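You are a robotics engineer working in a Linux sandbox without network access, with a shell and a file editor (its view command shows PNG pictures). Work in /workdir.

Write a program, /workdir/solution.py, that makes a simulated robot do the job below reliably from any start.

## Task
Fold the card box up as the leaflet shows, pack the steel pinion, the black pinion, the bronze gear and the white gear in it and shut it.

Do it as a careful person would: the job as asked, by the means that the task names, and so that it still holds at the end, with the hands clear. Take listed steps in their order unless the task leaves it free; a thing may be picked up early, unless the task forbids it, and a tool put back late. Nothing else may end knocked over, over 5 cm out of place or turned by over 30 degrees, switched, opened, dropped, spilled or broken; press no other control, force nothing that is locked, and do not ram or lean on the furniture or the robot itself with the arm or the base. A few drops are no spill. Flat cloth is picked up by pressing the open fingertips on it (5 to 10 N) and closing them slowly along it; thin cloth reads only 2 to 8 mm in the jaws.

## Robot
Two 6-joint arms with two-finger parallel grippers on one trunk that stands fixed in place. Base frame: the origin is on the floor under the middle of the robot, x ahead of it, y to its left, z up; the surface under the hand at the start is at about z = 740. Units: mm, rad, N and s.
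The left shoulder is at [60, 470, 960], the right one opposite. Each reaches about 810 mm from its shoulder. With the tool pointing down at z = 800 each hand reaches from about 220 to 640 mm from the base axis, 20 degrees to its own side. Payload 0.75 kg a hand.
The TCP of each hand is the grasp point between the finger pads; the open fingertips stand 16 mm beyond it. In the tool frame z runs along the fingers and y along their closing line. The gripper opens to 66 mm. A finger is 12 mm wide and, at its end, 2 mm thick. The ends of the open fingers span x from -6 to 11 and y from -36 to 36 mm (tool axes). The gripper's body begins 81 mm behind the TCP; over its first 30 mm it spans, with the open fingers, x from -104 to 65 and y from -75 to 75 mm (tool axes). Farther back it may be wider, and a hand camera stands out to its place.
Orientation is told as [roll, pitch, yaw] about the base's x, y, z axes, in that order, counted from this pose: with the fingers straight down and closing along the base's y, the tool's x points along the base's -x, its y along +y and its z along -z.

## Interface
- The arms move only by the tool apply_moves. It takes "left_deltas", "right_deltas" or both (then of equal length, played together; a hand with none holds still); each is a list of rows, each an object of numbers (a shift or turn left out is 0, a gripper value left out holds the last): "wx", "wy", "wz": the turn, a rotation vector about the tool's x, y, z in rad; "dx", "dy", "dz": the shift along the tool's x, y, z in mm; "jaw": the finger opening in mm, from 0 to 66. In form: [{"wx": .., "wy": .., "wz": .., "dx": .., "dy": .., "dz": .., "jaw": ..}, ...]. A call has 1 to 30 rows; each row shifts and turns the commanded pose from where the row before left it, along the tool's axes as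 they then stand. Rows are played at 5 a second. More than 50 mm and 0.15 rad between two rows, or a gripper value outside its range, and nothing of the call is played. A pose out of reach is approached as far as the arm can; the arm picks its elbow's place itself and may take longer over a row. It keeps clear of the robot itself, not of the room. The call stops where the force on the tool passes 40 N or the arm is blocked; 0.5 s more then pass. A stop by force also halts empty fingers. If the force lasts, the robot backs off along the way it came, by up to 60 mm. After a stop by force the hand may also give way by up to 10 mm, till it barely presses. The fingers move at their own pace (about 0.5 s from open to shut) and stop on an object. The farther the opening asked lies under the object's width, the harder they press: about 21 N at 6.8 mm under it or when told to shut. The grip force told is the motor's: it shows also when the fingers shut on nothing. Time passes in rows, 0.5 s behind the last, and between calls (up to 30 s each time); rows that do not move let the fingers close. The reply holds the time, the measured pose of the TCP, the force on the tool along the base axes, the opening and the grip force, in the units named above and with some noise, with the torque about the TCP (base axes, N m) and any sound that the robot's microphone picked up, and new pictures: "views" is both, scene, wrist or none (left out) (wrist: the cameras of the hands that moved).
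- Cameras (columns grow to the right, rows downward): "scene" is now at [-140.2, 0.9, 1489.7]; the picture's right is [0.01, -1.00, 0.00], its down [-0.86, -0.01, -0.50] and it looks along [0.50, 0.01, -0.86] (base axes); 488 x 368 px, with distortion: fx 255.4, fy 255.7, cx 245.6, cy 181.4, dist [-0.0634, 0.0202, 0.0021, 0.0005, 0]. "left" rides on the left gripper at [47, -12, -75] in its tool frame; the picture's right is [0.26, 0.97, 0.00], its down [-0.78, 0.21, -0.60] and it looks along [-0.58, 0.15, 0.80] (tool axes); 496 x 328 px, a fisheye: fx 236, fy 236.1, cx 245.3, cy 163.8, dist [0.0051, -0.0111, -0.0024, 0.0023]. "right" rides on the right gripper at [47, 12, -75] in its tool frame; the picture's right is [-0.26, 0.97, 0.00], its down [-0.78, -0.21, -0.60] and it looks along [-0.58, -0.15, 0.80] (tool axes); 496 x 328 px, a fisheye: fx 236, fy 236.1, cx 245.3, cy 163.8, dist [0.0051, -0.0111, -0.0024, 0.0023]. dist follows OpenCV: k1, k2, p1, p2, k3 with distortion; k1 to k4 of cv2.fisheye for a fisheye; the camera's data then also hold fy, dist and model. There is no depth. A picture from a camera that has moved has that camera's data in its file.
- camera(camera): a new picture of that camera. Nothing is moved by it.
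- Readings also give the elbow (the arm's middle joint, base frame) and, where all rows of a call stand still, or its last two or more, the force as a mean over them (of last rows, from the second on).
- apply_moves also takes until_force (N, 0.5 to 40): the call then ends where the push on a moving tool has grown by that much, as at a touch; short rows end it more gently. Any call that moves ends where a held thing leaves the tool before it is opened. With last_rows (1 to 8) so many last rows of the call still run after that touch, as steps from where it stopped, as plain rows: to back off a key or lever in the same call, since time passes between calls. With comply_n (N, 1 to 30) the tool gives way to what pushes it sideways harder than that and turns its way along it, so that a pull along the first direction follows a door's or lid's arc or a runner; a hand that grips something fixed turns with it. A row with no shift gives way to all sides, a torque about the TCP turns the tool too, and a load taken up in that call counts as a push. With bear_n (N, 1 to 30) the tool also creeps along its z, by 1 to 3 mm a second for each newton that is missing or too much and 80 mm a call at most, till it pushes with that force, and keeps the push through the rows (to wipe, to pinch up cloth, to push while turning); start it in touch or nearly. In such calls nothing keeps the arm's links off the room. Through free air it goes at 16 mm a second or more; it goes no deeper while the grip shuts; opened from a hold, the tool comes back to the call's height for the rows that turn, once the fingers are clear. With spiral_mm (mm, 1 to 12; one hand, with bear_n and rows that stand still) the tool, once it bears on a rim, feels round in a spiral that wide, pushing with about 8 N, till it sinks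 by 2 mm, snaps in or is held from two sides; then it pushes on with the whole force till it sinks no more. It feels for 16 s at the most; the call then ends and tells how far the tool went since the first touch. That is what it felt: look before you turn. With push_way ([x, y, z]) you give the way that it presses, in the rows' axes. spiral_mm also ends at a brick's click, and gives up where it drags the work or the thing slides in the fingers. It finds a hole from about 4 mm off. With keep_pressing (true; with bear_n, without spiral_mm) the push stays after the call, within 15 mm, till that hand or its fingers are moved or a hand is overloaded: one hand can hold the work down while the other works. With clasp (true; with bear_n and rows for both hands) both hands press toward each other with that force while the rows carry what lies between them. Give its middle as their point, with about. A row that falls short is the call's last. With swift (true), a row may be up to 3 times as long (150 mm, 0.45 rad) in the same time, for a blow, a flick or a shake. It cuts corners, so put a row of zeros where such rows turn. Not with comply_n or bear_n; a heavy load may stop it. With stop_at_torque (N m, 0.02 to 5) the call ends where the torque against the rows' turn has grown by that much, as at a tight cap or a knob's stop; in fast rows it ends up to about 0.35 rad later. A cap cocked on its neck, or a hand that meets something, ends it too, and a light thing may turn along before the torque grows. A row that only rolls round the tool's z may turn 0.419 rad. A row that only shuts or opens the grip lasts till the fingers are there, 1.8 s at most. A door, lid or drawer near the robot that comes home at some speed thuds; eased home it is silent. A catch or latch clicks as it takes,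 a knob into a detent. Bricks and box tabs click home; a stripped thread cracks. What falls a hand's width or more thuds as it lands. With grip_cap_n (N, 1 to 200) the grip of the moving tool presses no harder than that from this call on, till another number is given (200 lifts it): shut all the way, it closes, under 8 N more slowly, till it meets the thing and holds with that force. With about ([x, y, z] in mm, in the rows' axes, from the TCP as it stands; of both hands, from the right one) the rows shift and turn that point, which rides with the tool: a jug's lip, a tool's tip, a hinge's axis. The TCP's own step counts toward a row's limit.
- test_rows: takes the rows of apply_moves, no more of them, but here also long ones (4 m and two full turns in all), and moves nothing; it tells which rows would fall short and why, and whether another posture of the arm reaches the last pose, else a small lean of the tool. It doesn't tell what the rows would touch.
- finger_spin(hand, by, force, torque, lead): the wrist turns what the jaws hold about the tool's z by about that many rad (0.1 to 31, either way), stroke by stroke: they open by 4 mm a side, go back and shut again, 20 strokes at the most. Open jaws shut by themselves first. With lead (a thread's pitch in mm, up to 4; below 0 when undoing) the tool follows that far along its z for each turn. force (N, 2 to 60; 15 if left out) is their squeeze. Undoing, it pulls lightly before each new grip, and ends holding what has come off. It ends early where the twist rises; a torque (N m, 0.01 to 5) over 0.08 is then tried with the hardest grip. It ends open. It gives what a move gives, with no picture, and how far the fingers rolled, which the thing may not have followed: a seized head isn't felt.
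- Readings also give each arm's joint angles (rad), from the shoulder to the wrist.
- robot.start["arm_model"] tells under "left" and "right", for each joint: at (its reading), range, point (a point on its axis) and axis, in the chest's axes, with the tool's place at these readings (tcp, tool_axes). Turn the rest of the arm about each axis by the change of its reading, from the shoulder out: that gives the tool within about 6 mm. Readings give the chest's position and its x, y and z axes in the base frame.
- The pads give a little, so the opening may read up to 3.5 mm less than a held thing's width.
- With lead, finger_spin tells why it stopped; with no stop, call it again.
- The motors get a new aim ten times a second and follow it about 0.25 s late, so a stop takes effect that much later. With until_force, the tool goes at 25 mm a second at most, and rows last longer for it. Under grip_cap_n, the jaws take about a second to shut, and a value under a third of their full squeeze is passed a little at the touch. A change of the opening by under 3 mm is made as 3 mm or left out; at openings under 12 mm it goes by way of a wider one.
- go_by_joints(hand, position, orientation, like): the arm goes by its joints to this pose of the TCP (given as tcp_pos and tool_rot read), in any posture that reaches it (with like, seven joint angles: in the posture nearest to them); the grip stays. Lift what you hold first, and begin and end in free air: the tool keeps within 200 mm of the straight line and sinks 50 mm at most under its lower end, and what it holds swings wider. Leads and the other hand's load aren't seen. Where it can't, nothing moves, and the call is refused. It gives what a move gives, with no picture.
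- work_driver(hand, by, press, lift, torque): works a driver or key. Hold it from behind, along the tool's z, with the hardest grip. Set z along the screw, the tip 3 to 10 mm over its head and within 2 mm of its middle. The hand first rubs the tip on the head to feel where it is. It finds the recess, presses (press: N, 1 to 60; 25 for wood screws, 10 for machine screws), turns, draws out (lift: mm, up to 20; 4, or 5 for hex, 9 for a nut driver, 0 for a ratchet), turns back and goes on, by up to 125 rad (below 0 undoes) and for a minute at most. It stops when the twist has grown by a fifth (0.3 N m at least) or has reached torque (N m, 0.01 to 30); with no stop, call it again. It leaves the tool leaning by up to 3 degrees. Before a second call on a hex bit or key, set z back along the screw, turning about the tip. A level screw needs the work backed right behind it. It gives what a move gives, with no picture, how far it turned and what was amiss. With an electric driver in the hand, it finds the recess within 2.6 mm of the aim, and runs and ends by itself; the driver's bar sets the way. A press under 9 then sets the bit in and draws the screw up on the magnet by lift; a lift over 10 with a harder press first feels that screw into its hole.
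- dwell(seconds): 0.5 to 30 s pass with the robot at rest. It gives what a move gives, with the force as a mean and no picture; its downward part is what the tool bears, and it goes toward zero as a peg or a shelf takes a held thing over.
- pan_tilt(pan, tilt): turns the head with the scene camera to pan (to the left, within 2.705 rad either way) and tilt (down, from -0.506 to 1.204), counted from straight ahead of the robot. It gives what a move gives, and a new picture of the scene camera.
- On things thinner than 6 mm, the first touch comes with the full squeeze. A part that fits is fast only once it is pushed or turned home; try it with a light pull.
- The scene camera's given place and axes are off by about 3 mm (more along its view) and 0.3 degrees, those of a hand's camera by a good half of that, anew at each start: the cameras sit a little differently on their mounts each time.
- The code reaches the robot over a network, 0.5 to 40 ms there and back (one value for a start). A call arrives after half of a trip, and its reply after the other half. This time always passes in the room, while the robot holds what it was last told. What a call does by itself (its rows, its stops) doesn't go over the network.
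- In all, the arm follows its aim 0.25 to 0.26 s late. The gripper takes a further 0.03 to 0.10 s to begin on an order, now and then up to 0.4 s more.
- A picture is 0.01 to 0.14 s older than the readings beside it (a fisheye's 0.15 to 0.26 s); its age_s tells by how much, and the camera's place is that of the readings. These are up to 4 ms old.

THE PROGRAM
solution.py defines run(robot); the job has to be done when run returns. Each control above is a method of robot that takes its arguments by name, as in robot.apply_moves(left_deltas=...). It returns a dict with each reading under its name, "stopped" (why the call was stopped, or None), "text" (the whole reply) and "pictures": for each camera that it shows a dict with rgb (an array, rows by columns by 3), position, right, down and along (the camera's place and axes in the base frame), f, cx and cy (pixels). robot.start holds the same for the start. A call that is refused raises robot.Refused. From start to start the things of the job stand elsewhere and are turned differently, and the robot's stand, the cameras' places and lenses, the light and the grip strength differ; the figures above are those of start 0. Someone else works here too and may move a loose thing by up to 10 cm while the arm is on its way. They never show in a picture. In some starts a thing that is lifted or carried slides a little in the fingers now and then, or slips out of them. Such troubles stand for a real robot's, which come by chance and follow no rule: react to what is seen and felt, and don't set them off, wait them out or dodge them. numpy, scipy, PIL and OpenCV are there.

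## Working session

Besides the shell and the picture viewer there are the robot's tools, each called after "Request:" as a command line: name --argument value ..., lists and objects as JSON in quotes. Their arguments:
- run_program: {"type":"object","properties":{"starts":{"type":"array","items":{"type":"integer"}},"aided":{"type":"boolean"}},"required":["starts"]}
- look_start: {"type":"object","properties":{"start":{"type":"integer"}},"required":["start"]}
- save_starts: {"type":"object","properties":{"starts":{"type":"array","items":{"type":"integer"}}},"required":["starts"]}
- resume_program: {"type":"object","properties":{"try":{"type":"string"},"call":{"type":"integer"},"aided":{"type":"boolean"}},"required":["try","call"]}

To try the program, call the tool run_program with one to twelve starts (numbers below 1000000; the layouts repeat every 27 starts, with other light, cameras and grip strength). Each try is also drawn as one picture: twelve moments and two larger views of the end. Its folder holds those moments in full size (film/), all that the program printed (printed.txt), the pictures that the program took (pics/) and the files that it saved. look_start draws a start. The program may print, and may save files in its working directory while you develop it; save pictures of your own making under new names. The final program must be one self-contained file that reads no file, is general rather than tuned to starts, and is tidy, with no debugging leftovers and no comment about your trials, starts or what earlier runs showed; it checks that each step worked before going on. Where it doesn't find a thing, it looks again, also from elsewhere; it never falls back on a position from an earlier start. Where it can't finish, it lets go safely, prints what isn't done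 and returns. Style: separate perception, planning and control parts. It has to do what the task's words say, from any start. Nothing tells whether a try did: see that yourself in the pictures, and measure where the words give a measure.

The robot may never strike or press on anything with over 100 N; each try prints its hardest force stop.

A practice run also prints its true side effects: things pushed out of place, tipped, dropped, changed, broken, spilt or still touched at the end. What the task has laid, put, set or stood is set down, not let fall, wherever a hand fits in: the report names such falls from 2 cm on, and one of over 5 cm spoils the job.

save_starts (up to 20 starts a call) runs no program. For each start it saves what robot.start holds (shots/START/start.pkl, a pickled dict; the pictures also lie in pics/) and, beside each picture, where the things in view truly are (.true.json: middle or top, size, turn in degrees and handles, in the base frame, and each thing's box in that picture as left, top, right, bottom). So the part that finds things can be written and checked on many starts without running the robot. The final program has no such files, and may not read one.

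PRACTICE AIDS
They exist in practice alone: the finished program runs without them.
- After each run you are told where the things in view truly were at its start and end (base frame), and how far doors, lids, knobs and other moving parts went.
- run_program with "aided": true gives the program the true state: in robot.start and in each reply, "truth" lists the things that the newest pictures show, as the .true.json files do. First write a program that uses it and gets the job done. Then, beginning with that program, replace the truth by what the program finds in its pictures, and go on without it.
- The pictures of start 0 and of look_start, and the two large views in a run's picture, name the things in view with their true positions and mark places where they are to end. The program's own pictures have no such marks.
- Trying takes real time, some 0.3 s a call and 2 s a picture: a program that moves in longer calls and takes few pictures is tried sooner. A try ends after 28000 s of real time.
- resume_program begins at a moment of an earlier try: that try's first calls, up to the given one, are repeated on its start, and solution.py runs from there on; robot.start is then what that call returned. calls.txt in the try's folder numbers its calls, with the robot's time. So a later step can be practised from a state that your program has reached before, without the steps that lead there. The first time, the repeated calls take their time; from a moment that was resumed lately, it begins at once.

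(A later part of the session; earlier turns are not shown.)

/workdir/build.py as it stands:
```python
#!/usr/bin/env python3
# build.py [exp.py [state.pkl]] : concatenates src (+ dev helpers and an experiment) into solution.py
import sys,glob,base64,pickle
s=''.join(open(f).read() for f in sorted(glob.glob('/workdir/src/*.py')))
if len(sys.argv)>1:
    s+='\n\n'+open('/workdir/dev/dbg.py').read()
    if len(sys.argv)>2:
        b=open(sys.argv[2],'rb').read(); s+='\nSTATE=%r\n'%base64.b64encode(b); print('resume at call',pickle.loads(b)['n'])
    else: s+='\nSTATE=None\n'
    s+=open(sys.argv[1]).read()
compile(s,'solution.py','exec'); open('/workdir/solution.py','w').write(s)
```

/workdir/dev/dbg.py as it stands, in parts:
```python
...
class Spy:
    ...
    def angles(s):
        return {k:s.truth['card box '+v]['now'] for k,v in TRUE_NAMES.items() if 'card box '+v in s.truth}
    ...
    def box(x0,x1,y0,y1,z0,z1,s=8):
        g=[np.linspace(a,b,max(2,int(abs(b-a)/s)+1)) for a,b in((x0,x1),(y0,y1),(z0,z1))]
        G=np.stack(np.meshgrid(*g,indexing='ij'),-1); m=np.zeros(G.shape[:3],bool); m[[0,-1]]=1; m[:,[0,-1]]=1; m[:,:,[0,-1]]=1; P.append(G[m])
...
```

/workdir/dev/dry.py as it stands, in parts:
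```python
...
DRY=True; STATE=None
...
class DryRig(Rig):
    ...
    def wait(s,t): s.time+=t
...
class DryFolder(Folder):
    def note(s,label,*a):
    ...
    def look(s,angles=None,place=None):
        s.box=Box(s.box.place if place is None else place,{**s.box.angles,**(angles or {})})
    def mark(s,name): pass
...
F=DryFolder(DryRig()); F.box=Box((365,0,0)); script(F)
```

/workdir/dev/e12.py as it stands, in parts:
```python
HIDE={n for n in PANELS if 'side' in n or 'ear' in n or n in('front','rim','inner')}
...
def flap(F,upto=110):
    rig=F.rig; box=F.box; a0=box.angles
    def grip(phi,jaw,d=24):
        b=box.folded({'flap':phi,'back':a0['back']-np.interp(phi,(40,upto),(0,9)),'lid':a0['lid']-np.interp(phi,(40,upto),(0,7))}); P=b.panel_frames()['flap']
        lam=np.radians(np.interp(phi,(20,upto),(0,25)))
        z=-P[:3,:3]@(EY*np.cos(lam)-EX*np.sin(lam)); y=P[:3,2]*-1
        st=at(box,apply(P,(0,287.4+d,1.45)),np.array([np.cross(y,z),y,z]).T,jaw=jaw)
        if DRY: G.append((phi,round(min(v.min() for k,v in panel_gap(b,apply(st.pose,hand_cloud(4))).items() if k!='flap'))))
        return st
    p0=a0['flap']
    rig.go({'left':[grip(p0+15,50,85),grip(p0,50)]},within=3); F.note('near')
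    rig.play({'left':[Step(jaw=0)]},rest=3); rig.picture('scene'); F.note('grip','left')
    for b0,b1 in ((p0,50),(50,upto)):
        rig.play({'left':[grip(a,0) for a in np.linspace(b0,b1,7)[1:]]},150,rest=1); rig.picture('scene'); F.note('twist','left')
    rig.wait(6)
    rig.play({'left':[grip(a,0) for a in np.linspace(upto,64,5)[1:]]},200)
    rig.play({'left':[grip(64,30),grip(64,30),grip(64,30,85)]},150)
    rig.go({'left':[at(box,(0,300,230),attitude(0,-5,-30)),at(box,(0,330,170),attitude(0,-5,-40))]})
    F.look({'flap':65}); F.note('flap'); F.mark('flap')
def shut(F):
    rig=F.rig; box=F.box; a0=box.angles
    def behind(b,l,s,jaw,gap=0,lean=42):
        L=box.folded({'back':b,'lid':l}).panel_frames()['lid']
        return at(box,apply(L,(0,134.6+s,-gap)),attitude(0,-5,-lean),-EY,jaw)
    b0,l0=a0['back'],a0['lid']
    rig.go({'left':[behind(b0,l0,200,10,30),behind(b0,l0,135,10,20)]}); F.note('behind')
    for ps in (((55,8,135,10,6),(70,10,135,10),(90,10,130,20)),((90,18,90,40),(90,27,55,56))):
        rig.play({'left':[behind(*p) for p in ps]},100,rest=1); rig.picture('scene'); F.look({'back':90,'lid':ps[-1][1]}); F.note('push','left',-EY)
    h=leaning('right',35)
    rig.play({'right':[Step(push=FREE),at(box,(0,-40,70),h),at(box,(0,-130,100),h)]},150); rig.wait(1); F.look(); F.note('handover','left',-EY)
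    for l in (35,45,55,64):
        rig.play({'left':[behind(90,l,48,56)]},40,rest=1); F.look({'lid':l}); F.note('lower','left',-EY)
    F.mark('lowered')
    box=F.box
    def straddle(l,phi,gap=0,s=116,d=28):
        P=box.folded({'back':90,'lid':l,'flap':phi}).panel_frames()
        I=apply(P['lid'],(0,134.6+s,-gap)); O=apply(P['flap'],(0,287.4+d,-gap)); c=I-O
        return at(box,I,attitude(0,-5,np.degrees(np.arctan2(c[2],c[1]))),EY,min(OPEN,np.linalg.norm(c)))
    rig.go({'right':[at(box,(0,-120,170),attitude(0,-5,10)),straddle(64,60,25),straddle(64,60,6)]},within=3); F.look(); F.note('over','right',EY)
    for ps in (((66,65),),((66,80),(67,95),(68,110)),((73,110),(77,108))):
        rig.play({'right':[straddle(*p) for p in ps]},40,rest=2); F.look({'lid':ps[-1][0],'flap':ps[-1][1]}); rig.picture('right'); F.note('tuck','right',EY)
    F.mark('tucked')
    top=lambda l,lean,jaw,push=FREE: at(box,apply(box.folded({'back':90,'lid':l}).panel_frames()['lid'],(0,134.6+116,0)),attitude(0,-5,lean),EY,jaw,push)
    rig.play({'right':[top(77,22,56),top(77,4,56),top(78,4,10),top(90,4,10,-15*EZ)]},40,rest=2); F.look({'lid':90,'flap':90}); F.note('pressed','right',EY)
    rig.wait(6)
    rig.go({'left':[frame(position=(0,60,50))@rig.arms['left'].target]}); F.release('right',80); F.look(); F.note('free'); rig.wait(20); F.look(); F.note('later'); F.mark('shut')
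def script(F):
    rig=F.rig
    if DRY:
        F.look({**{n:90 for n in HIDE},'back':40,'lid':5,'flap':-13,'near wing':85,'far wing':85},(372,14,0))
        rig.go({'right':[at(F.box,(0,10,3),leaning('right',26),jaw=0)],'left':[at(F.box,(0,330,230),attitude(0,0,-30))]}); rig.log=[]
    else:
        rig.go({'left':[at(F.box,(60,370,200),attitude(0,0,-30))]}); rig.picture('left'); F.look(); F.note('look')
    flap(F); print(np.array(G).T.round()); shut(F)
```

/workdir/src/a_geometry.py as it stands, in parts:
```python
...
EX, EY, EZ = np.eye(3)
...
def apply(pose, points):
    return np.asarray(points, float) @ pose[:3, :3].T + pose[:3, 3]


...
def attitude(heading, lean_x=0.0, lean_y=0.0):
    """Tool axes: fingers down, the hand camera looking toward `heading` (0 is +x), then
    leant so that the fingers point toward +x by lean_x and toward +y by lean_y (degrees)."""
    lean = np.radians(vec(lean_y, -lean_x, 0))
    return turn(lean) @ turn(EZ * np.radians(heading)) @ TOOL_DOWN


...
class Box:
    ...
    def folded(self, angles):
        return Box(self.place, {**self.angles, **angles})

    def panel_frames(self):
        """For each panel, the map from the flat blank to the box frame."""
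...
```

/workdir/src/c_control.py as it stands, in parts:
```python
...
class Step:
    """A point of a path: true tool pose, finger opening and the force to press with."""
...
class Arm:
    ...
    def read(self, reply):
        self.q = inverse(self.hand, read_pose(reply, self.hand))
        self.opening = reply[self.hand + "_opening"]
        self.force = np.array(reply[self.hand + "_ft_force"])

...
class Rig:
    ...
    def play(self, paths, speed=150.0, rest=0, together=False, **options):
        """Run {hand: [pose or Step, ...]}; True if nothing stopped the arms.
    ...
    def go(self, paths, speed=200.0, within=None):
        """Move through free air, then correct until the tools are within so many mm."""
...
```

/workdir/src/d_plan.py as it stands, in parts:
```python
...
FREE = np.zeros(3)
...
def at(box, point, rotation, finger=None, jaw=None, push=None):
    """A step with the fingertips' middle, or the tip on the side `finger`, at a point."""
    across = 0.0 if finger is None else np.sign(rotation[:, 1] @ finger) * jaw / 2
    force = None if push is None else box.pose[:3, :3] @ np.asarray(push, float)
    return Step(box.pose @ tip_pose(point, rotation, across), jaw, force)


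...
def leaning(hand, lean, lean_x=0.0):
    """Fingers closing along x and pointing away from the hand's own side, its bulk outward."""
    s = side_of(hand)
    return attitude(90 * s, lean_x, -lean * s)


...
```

View /workdir/tmp/a.png

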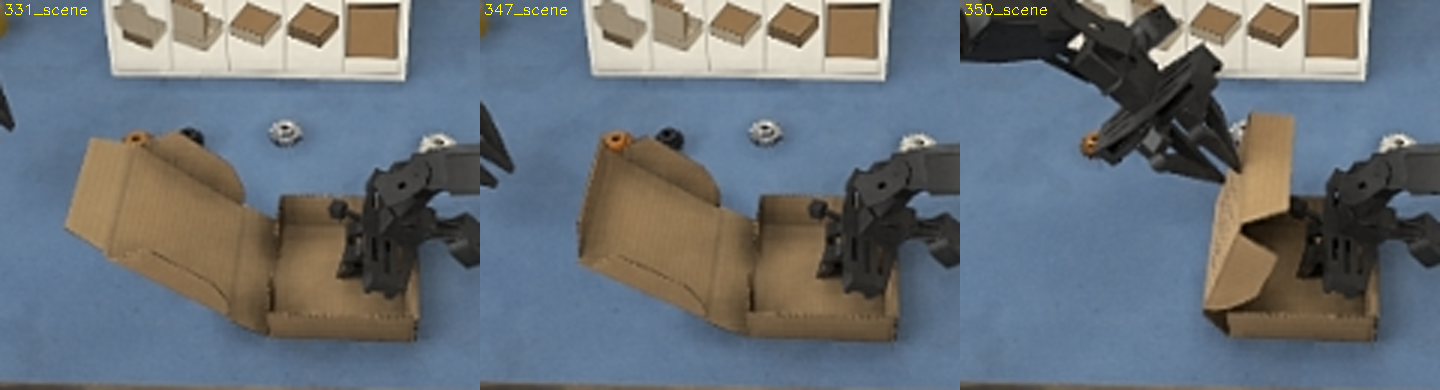

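```bash
cd /workdir
python3 - <<'E'
s=open('/workdir/dev/e12.py').read()
head=s[:s.index('def shut')]
tail=s[s.index("    box=F.box\n    def straddle"):s.index('def script')]
open('/workdir/dev/e13.py','w').write(head+'''
def behind(box,b,l,s,jaw,gap=0,lean=42,push=FREE):
    L=box.folded({'back':b,'lid':l}).panel_frames()['lid']
    return at(box,apply(L,(0,134.6+s,-gap)),attitude(0,-5,-lean),-EY,jaw,push)
def crease(F):
    rig=F.rig; box=F.box; b0,l0=box.angles['back'],box.angles['lid']
    rig.go({'left':[behind(box,b0,l0,200,10,55,55),behind(box,b0,l0,115,10,35,55)]},within=4); F.look(); F.note('behind')
    for ps in (((b0,l0,115,10,0,55),(55,16,115,10,0,50),(68,24,115,10,0,45)),((72,42,115,10,0,40),)):
        rig.play({'left':[behind(box,*p) for p in ps]},120,rest=1); F.look({'back':ps[-1][0],'lid':ps[-1][1]}); F.note('push','left',-EY)
    rig.wait(5)
    rig.play({'left':[behind(box,60,32,115,10,0,45),behind(box,46,24,115,10,10,50),behind(box,46,24,115,10,70,50)]},150)
    h=leaning('right',26)
    rig.play({'right':[Step(push=FREE),at(box,(0,-20,80),h),at(box,(0,-130,100),attitude(-45,-5,35))]},150); rig.wait(1); F.look({'back':46,'lid':24}); F.note('creased'); F.mark('creased')
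def shut(F):
    rig=F.rig; box=F.box; b0,l0=box.angles['back'],box.angles['lid']
    stop=attitude(0,-5,45)
    rig.go({'right':[at(box,(0,-115,80),stop,EY,0),at(box,(0,-95,42),stop,EY,0),at(box,(0,-83,42),stop,EY,0)],'left':[behind(box,b0,l0,70,56,45,60),behind(box,b0,l0,40,56,12,60)]},within=2); F.look(); F.note('ready','left',-EY)
    def corner(l,s=45,r=40,push=FREE):
        P=box.folded({'back':90,'lid':l}).panel_frames()
        I=apply(P['lid'],(0,134.6+s,0)); O=apply(P['back'],(0,81.5+r,0)); c=I-O
        return at(box,I,attitude(0,-5,-np.degrees(np.arctan2(c[2],-c[1]))),-EY,np.linalg.norm(c),push)
    rig.play({'left':[behind(box,b,l0+(b-b0)*12/(90-b0),40+(b-b0)*4/(90-b0),56,0,60) for b in np.linspace(b0,88,5)]},70,rest=1); F.look({'back':90,'lid':l0+12}); F.note('up','left',-EY)
    for l in (max(l0+13,40),50,57,64):
        rig.play({'left':[corner(l,push=-8*EY)],'right':[Step(push=7*EY)]},40,rest=1); F.look({'lid':l}); F.note('lower','left',-EY)
    rig.play({'left':[Step(push=FREE)],'right':[Step(push=FREE),at(box,(0,-125,70),stop,EY,0)]},100); F.look(); F.note('unstop','left',-EY)
    F.mark('lowered')
'''+tail+'''
def script(F):
    rig=F.rig
    if DRY:
        F.look({**{n:90 for n in HIDE},'back':36,'lid':7,'flap':61,'near wing':85,'far wing':85},(372,14,0))
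        rig.go({'right':[at(F.box,(0,10,3),leaning('right',26),jaw=0)],'left':[at(F.box,(0,330,170),attitude(0,0,-40))]}); rig.log=[]
    crease(F); shut(F)
''')
E
python3 dev/dry.py dev/e13.py | cut -c1-190;  ./build.py dev/e13.py runs/052_start0/state_flap.pkl
```

```text
behind     t  5 hands 100 plate 131 table  35 reach 504 q4 0.6-1.2 roll 2.1 rtip:floor=0
push       t  8 hands  93 plate 131 table  35 reach 504 q4 0.6-1.0 roll 2.1 rtip:floor=0 ltip:Lid=0
push       t  9 hands  50 plate 131 table  35 reach 504 q4 0.6-0.8 roll 2.1 rtip:floor=0 ltip:Lid=0
creased    t 20 hands  73 plate 130 table  35 reach 504 q4 0.6-1.0 roll 2.1 lbody:Lid=0 lbody:Fl=0 rtip:floor=0 ltip:Lid=0 ltip:Fl=1
ready      t 23 hands 100 plate 150 table  25 reach 417 q4 0.7-1.1 roll 1.5 rtip:Fr=0 rtip:Rim=4 rtip:In=5
up         t 26 hands 100 plate 150 table  30 reach 417 q4 0.7-1.0 roll 1.6 rtip:Fr=0 rtip:Rim=4 rtip:In=5 ltip:Bk=5 ltip:Lid=3
lower      t 27 hands 100 plate 149 table  45 reach 417 q4 0.7-0.9 roll 1.6 ltip:Bk=0 ltip:Lid=0 rtip:Fr=0 rtip:Rim=4 rtip:In=5
lower      t 29 hands 100 plate 150 table  47 reach 417 q4 0.7-0.9 roll 1.6 ltip:Bk=0 ltip:Lid=0 rtip:Fr=0 rtip:Rim=4 rtip:In=5
lower      t 30 hands 100 plate 154 table  50 reach 417 q4 0.7-0.7 roll 1.4 ltip:Bk=0 ltip:Lid=0 rtip:Fr=0 rtip:Rim=4 rtip:In=5
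lower      t 32 hands 100 plate 155 table  50 reach 420 q4 0.7-0.7 roll 1.3 ltip:Bk=0 ltip:Lid=0 rtip:Fr=0 rtip:Rim=4 rtip:In=5
unstop     t 33 hands 100 plate 154 table  50 reach 420 q4 0.7-0.7 roll 1.3 ltip:Bk=0 ltip:Lid=0 rtip:Fr=0 rtip:Rim=4 rtip:In=5
over       t 36 hands  44 plate 155 table  63 reach 564 q4 0.7-1.5 roll 1.1 ltip:Bk=0 ltip:Lid=0 rtip:Lid=6
tuck       t 38 hands  45 plate 155 table  63 reach 553 q4 0.7-1.4 roll 1.1 ltip:Bk=0 ltip:Lid=1 rtip:Lid=0 rtip:Fl=0
tuck       t 41 hands  49 plate 155 table  63 reach 540 q4 0.7-1.3 roll 1.1 ltip:Bk=0 ltip:Lid=3 rtip:Lid=0 rtip:Fl=0
tuck       t 44 hands  69 plate 155 table  63 reach 490 q4 0.7-0.9 roll 1.1 ltip:Bk=0 rtip:Lid=0 rtip:Fl=0
pressed    t 49 hands  28 plate 155 table  63 reach 552 q4 0.7-1.3 roll 1.1 ltip:Bk=0 rtip:Lid=0 rtip:Fl=5 rtip:Rim=3 rtip:In=5 rtip:Fr=5
free       t 58 hands  53 plate 155 table  88 reach 560 q4 0.7-1.4 roll 1.0 rtip:Lid=0
resume at call 292
```

Request:
resume_program --try "052_start0" --call 292 --aided true

```text
start 0: the program ran to its end; ended at 583 s after 49 calls; force stops 0; side effects: none; picture: runs/053_start0/film.png
truly, at the start (base frame, mm): card box middle [381.0, 28.0, 741.0], turned 0.0 degrees; steel pinion middle [606.0, 103.0, 749.0], turned -39.0 degrees; card box inside top [381.0, 29.0, 743.0], turned 0.0 degrees; black pinion middle [591.0, 231.0, 749.0], turned 88.0 degrees; bronze gear middle [583.0, 299.0, 749.0], turned -73.0 degrees; white gear middle [583.0, -101.0, 749.0], turned 9.0 degrees; card box front wall middle [380.0, -81.0, 741.0], turned to -0.0 degrees (shut 90.0, open 0.0); card box wall top middle [380.0, -110.0, 741.0], turned to -0.0 degrees (shut 90.0, open 0.0); card box inner wall middle [380.0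, -140.0, 741.0], turned to -0.0 degrees (shut 90.0, open 0.0); card box left front ear middle [272.0, -79.0, 741.0], turned to -0.0 degrees (shut 90.0, open 0.0); card box left side middle [273.0, 29.0, 741.0], turned to -0.0 degrees (shut 90.0, open 0.0); card box right front ear middle [488.0, -81.0, 741.0], turned to -0.0 degrees (shut 90.0, open 0.0); card box lid middle [383.0, 239.0, 741.0], turned to 0.0 degrees (shut 90.0, open 0.0); card box back wall middle [382.0, 136.0, 741.0], turned to -0.0 degrees (shut 90.0, open 0.0); card box right side middle [489.0, 27.0, 741.0], turned to -0.0 degrees (shut 90.0, open 0.0); card box left lid wing middle [285.0, 243.0, 741.0], turned to 0.0 degrees (shut 90.0, open 0.0)
truly, at the end (base frame, mm): steel pinion middle [606.0, 103.0, 749.0], turned -39.0 degrees; card box inside top [378.0, 17.0, 743.0], turned -2.0 degrees; black pinion middle [591.0, 231.0, 749.0], turned 88.0 degrees; bronze gear middle [583.0, 299.0, 749.0], turned -73.0 degrees; white gear middle [583.0, -101.0, 749.0], turned 9.0 degrees; card box wall top middle [376.0, -63.0, 795.0], turned to 81.9 degrees (shut 90.0, open 0.0); card box back wall middle [380.0, 98.0, 768.0], turned to 87.7 degrees (shut 90.0, open 0.0); card box lid middle [378.0, 22.0, 791.0], turned to 94.7 degrees (shut 90.0, open 0.0); card box left back ear middle [328.0, 95.0, 768.0], turned to 89.5 degrees (shut 90.0, open 0.0); card box inner wall middle [376.0, -60.0, 769.0], turned to 97.2 degrees (shut 90.0, open 0.0); card box lid flap middle [376.0, -55.0, 766.0], turned to 85.1 degrees (shut 90.0, open 0.0); card box front wall middle [376.0, -67.0, 768.0], turned to 89.5 degrees (shut 90.0, open 0.0); card box left lid wing middle [301.0, 22.0, 771.0], turned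 to 88.1 degrees (shut 90.0, open 0.0); card box right side middle [460.0, 13.0, 768.0], turned to 89.7 degrees (shut 90.0, open 0.0); card box left side middle [296.0, 17.0, 768.0], turned to 89.7 degrees (shut 90.0, open 0.0); leaflet middle [815.0, 150.0, 873.0], turned -90.0 degrees
truly, parts that move: card box front wall turns from 90 (shut) to 0 (open) degrees: -0 at the start, -0 to 90.5 on the way, 89.5 at the end; card box wall top turns from 90 (shut) to 0 (open) degrees: -0 at the start, -0 to 82.2 on the way, 81.9 at the end; card box inner wall turns from 90 (shut) to 0 (open) degrees: -0 at the start, -0 to 97.2 on the way, 97.2 at the end; card box left front ear turns from 90 (shut) to 0 (open) degrees: -0 at the start, -0 to 90.6 on the way, 89.6 at the end; card box left side turns from 90 (shut) to 0 (open) degrees: -0 at the start, -0 to 89.7 on the way, 89.7 at the end; card box right front ear turns from 90 (shut) to 0 (open) degrees: -0 at the start, -0 to 90.7 on the way, 89.6 at the end; card box lid turns from 90 (shut) to 0 (open) degrees: 0 at the start, 0 to 94.8 on the way, 94.7 at the end; card box back wall turns from 90 (shut) to 0 (open) degrees: -0 at the start, -0 to 90.5 on the way, 87.7 at the end
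#294 behind  box(373,19,741|-1.0 t0) ~Bk=39 Lid=7 Fl=61 ~fW=85
#296 push L[  1 100 166] e[1 2 0] F[-8  6  1] j10 box(373,19,741|-1.1 t0) Bk=76 Lid=13 Fl=61 fW=85
#298 push L[  3  56 157] e[ 3  3 -0] F[-9  9  2] j10 box(373,19,741|-1.1 t0) Bk=90 Lid=16 Fl=61 fW=85
#303 creased  box(373,18,741|-1.1 t0) Bk=42 Lid=8 Fl=61 fW=85
== state creased at call 303
#307 ready L[ -1 154  59] e[-0 -0  0] F[-4  2 -3] j56 box(374,21,741|-1.1 t0) Bk=44 Lid=8 ~Fl=61 fW=85
#309 up L[-1 74 97] e[2 3 0] F[-8  6  5] j56 box(375,17,741|-1.8 t0) Bk=90 Lid=13 ~Fl=61 fW=85
#311 lower L[-2 52 92] e[-1 -1  3] F[-9 11  6] j56 box(373,18,743|-1.8 t1) Bk=90 Lid=40 ~Fl=61 fW=85
#313 lower L[-2 46 88] e[-1 -2  3] F[ 1  5 -5] j56 box(373,17,742|-1.8 t0) Bk=90 Lid=49 Fl=61 ~fW=85
#315 lower L[-2 43 84] e[-1 -2  4] F[-0  5 -5] j56 box(373,17,742|-2.1 t0) Bk=90 Lid=54 Fl=61 ~fW=85
#317 lower L[-1 40 79] e[-1 -2  4] F[-0  6 -4] j54 box(373,17,741|-2.1 t0) Bk=90 Lid=61 Fl=61 ~fW=85
#319 unstop L[-1 41 80] e[-0 -1  4] F[ 1 -0 -6] j53 box(373,17,741|-2.1 t0) Bk=90 Lid=60 Fl=61 ~fW=85
== state lowered at call 319
#321 over R[ -2 -21 115] e[-0 -2  2] F[2 3 4] j66 box(374,17,741|-2.4 t0) Bk=90 Lid=61 Fl=61 fW=87
#324 tuck R[ -2 -25 102] e[-0 -2 -1] F[10 11 -1] j56 box(374,16,741|-2.0 t0) Bk=90 Lid=68 Fl=63 fW=87
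#327 tuck R[ -2 -32  97] e[ 1 -6 -2] F[11  8 -2] j40 box(376,18,742|-2.4 t0) Bk=90 Lid=73 Fl=96 fW=87
#330 tuck R[ -1 -35  91] e[ 3 -2  9] F[ 2 -0  5] j40 box(377,19,742|-2.5 t0) Bk=89 Lid=75 Fl=97 fW=87
== state tucked at call 330
#332 pressed R[ -8 -37  53] e[-2 -3 -3] F[ 6 10 20] j9 box(379,16,741|-1.7 t0) Bk=88 Lid=95 Fl=85 ~fW=87
#336 free  box(378,15,741|-1.4 t0) Bk=88 Lid=95 Fl=85 fW=88
#338 later  box(378,15,741|-1.4 t0) Bk=88 Lid=95 Fl=85 fW=88
== state shut at call 338
#341 end  box(378,15,741|-1.4 t0) Bk=88 Lid=95 Fl=85 ~fW=88
== state end at call 341
```

```bash
cd /workdir && ls -la . src dev && wc -l src/* dev/*.py
```

```text
.:
total 104
drwxr-xr-x  9 agent agent  4096 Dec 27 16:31 .
drwxr-xr-x 22 root  root   4096 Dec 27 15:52 ..
-rwxr-xr-x  1 agent agent   584 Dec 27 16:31 build.py
drwxr-xr-x  2 agent agent  4096 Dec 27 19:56 dev
-rw-r--r--  1 agent agent   778 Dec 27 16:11 mont.py
drwxr-xr-x  2 agent agent  4096 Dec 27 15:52 pics
drwxr-xr-x 54 agent agent  4096 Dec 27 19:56 runs
drwxr-xr-x 29 agent agent  4096 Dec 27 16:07 shots
-rw-r--r--  1 agent agent 46650 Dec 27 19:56 solution.py
drwxr-xr-x  2 agent agent  4096 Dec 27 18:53 src
drwxr-xr-x  3 agent agent  4096 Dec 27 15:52 start0
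drwxr-xr-x  2 agent agent  4096 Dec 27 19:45 tmp
-rw-r--r--  1 agent agent   271 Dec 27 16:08 tools_up.py

dev:
total 92
drwxr-xr-x 2 agent agent 4096 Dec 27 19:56 .
drwxr-xr-x 9 agent agent 4096 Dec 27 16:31 ..
-rw-r--r-- 1 agent agent 3949 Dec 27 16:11 base0.py
-rw-r--r-- 1 agent agent 5537 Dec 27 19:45 dbg.py
-rw-r--r-- 1 agent agent 2344 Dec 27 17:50 design.py
-rw-r--r-- 1 agent agent 3247 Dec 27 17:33 dry.py
-rw-r--r-- 1 agent agent 1190 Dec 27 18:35 e1.py
-rw-r--r-- 1 agent agent 2786 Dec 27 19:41 e10.py
-rw-r--r-- 1 agent agent 1831 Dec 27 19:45 e11.py
-rw-r--r-- 1 agent agent 3965 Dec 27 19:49 e12.py
-rw-r--r-- 1 agent agent 5012 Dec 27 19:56 e13.py
-rw-r--r-- 1 agent agent 2602 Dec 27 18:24 e2.py
-rw-r--r-- 1 agent agent  916 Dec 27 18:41 e3.py
-rw-r--r-- 1 agent agent  533 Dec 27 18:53 e4.py
-rw-r--r-- 1 agent agent 1668 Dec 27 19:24 e5.py
-rw-r--r-- 1 agent agent   78 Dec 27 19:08 e6.py
-rw-r--r-- 1 agent agent  318 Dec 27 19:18 e7.py
-rw-r--r-- 1 agent agent  561 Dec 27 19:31 e8.py
-rw-r--r-- 1 agent agent 1724 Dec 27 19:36 e9.py
-rw-r--r-- 1 agent agent 1333 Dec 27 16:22 kin.py
-rw-r--r-- 1 agent agent 1897 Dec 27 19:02 p1.py

src:
total 40
drwxr-xr-x 2 agent agent  4096 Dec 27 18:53 .
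drwxr-xr-x 9 agent agent  4096 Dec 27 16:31 ..
-rw-r--r-- 1 agent agent  9135 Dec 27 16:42 a_geometry.py
-rw-r--r-- 1 agent agent  8098 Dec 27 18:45 c_control.py
-rw-r--r-- 1 agent agent 10843 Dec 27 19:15 d_plan.py
  237 src/a_geometry.py
  193 src/c_control.py
  214 src/d_plan.py
   78 dev/base0.py
   93 dev/dbg.py
   32 dev/design.py
   51 dev/dry.py
   19 dev/e1.py
   46 dev/e10.py
   30 dev/e11.py
   56 dev/e12.py
   67 dev/e13.py
   36 dev/e2.py
   14 dev/e3.py
   10 dev/e4.py
   23 dev/e5.py
    3 dev/e6.py
    5 dev/e7.py
    9 dev/e8.py
   23 dev/e9.py
   22 dev/kin.py
   34 dev/p1.py
 1295 total
```

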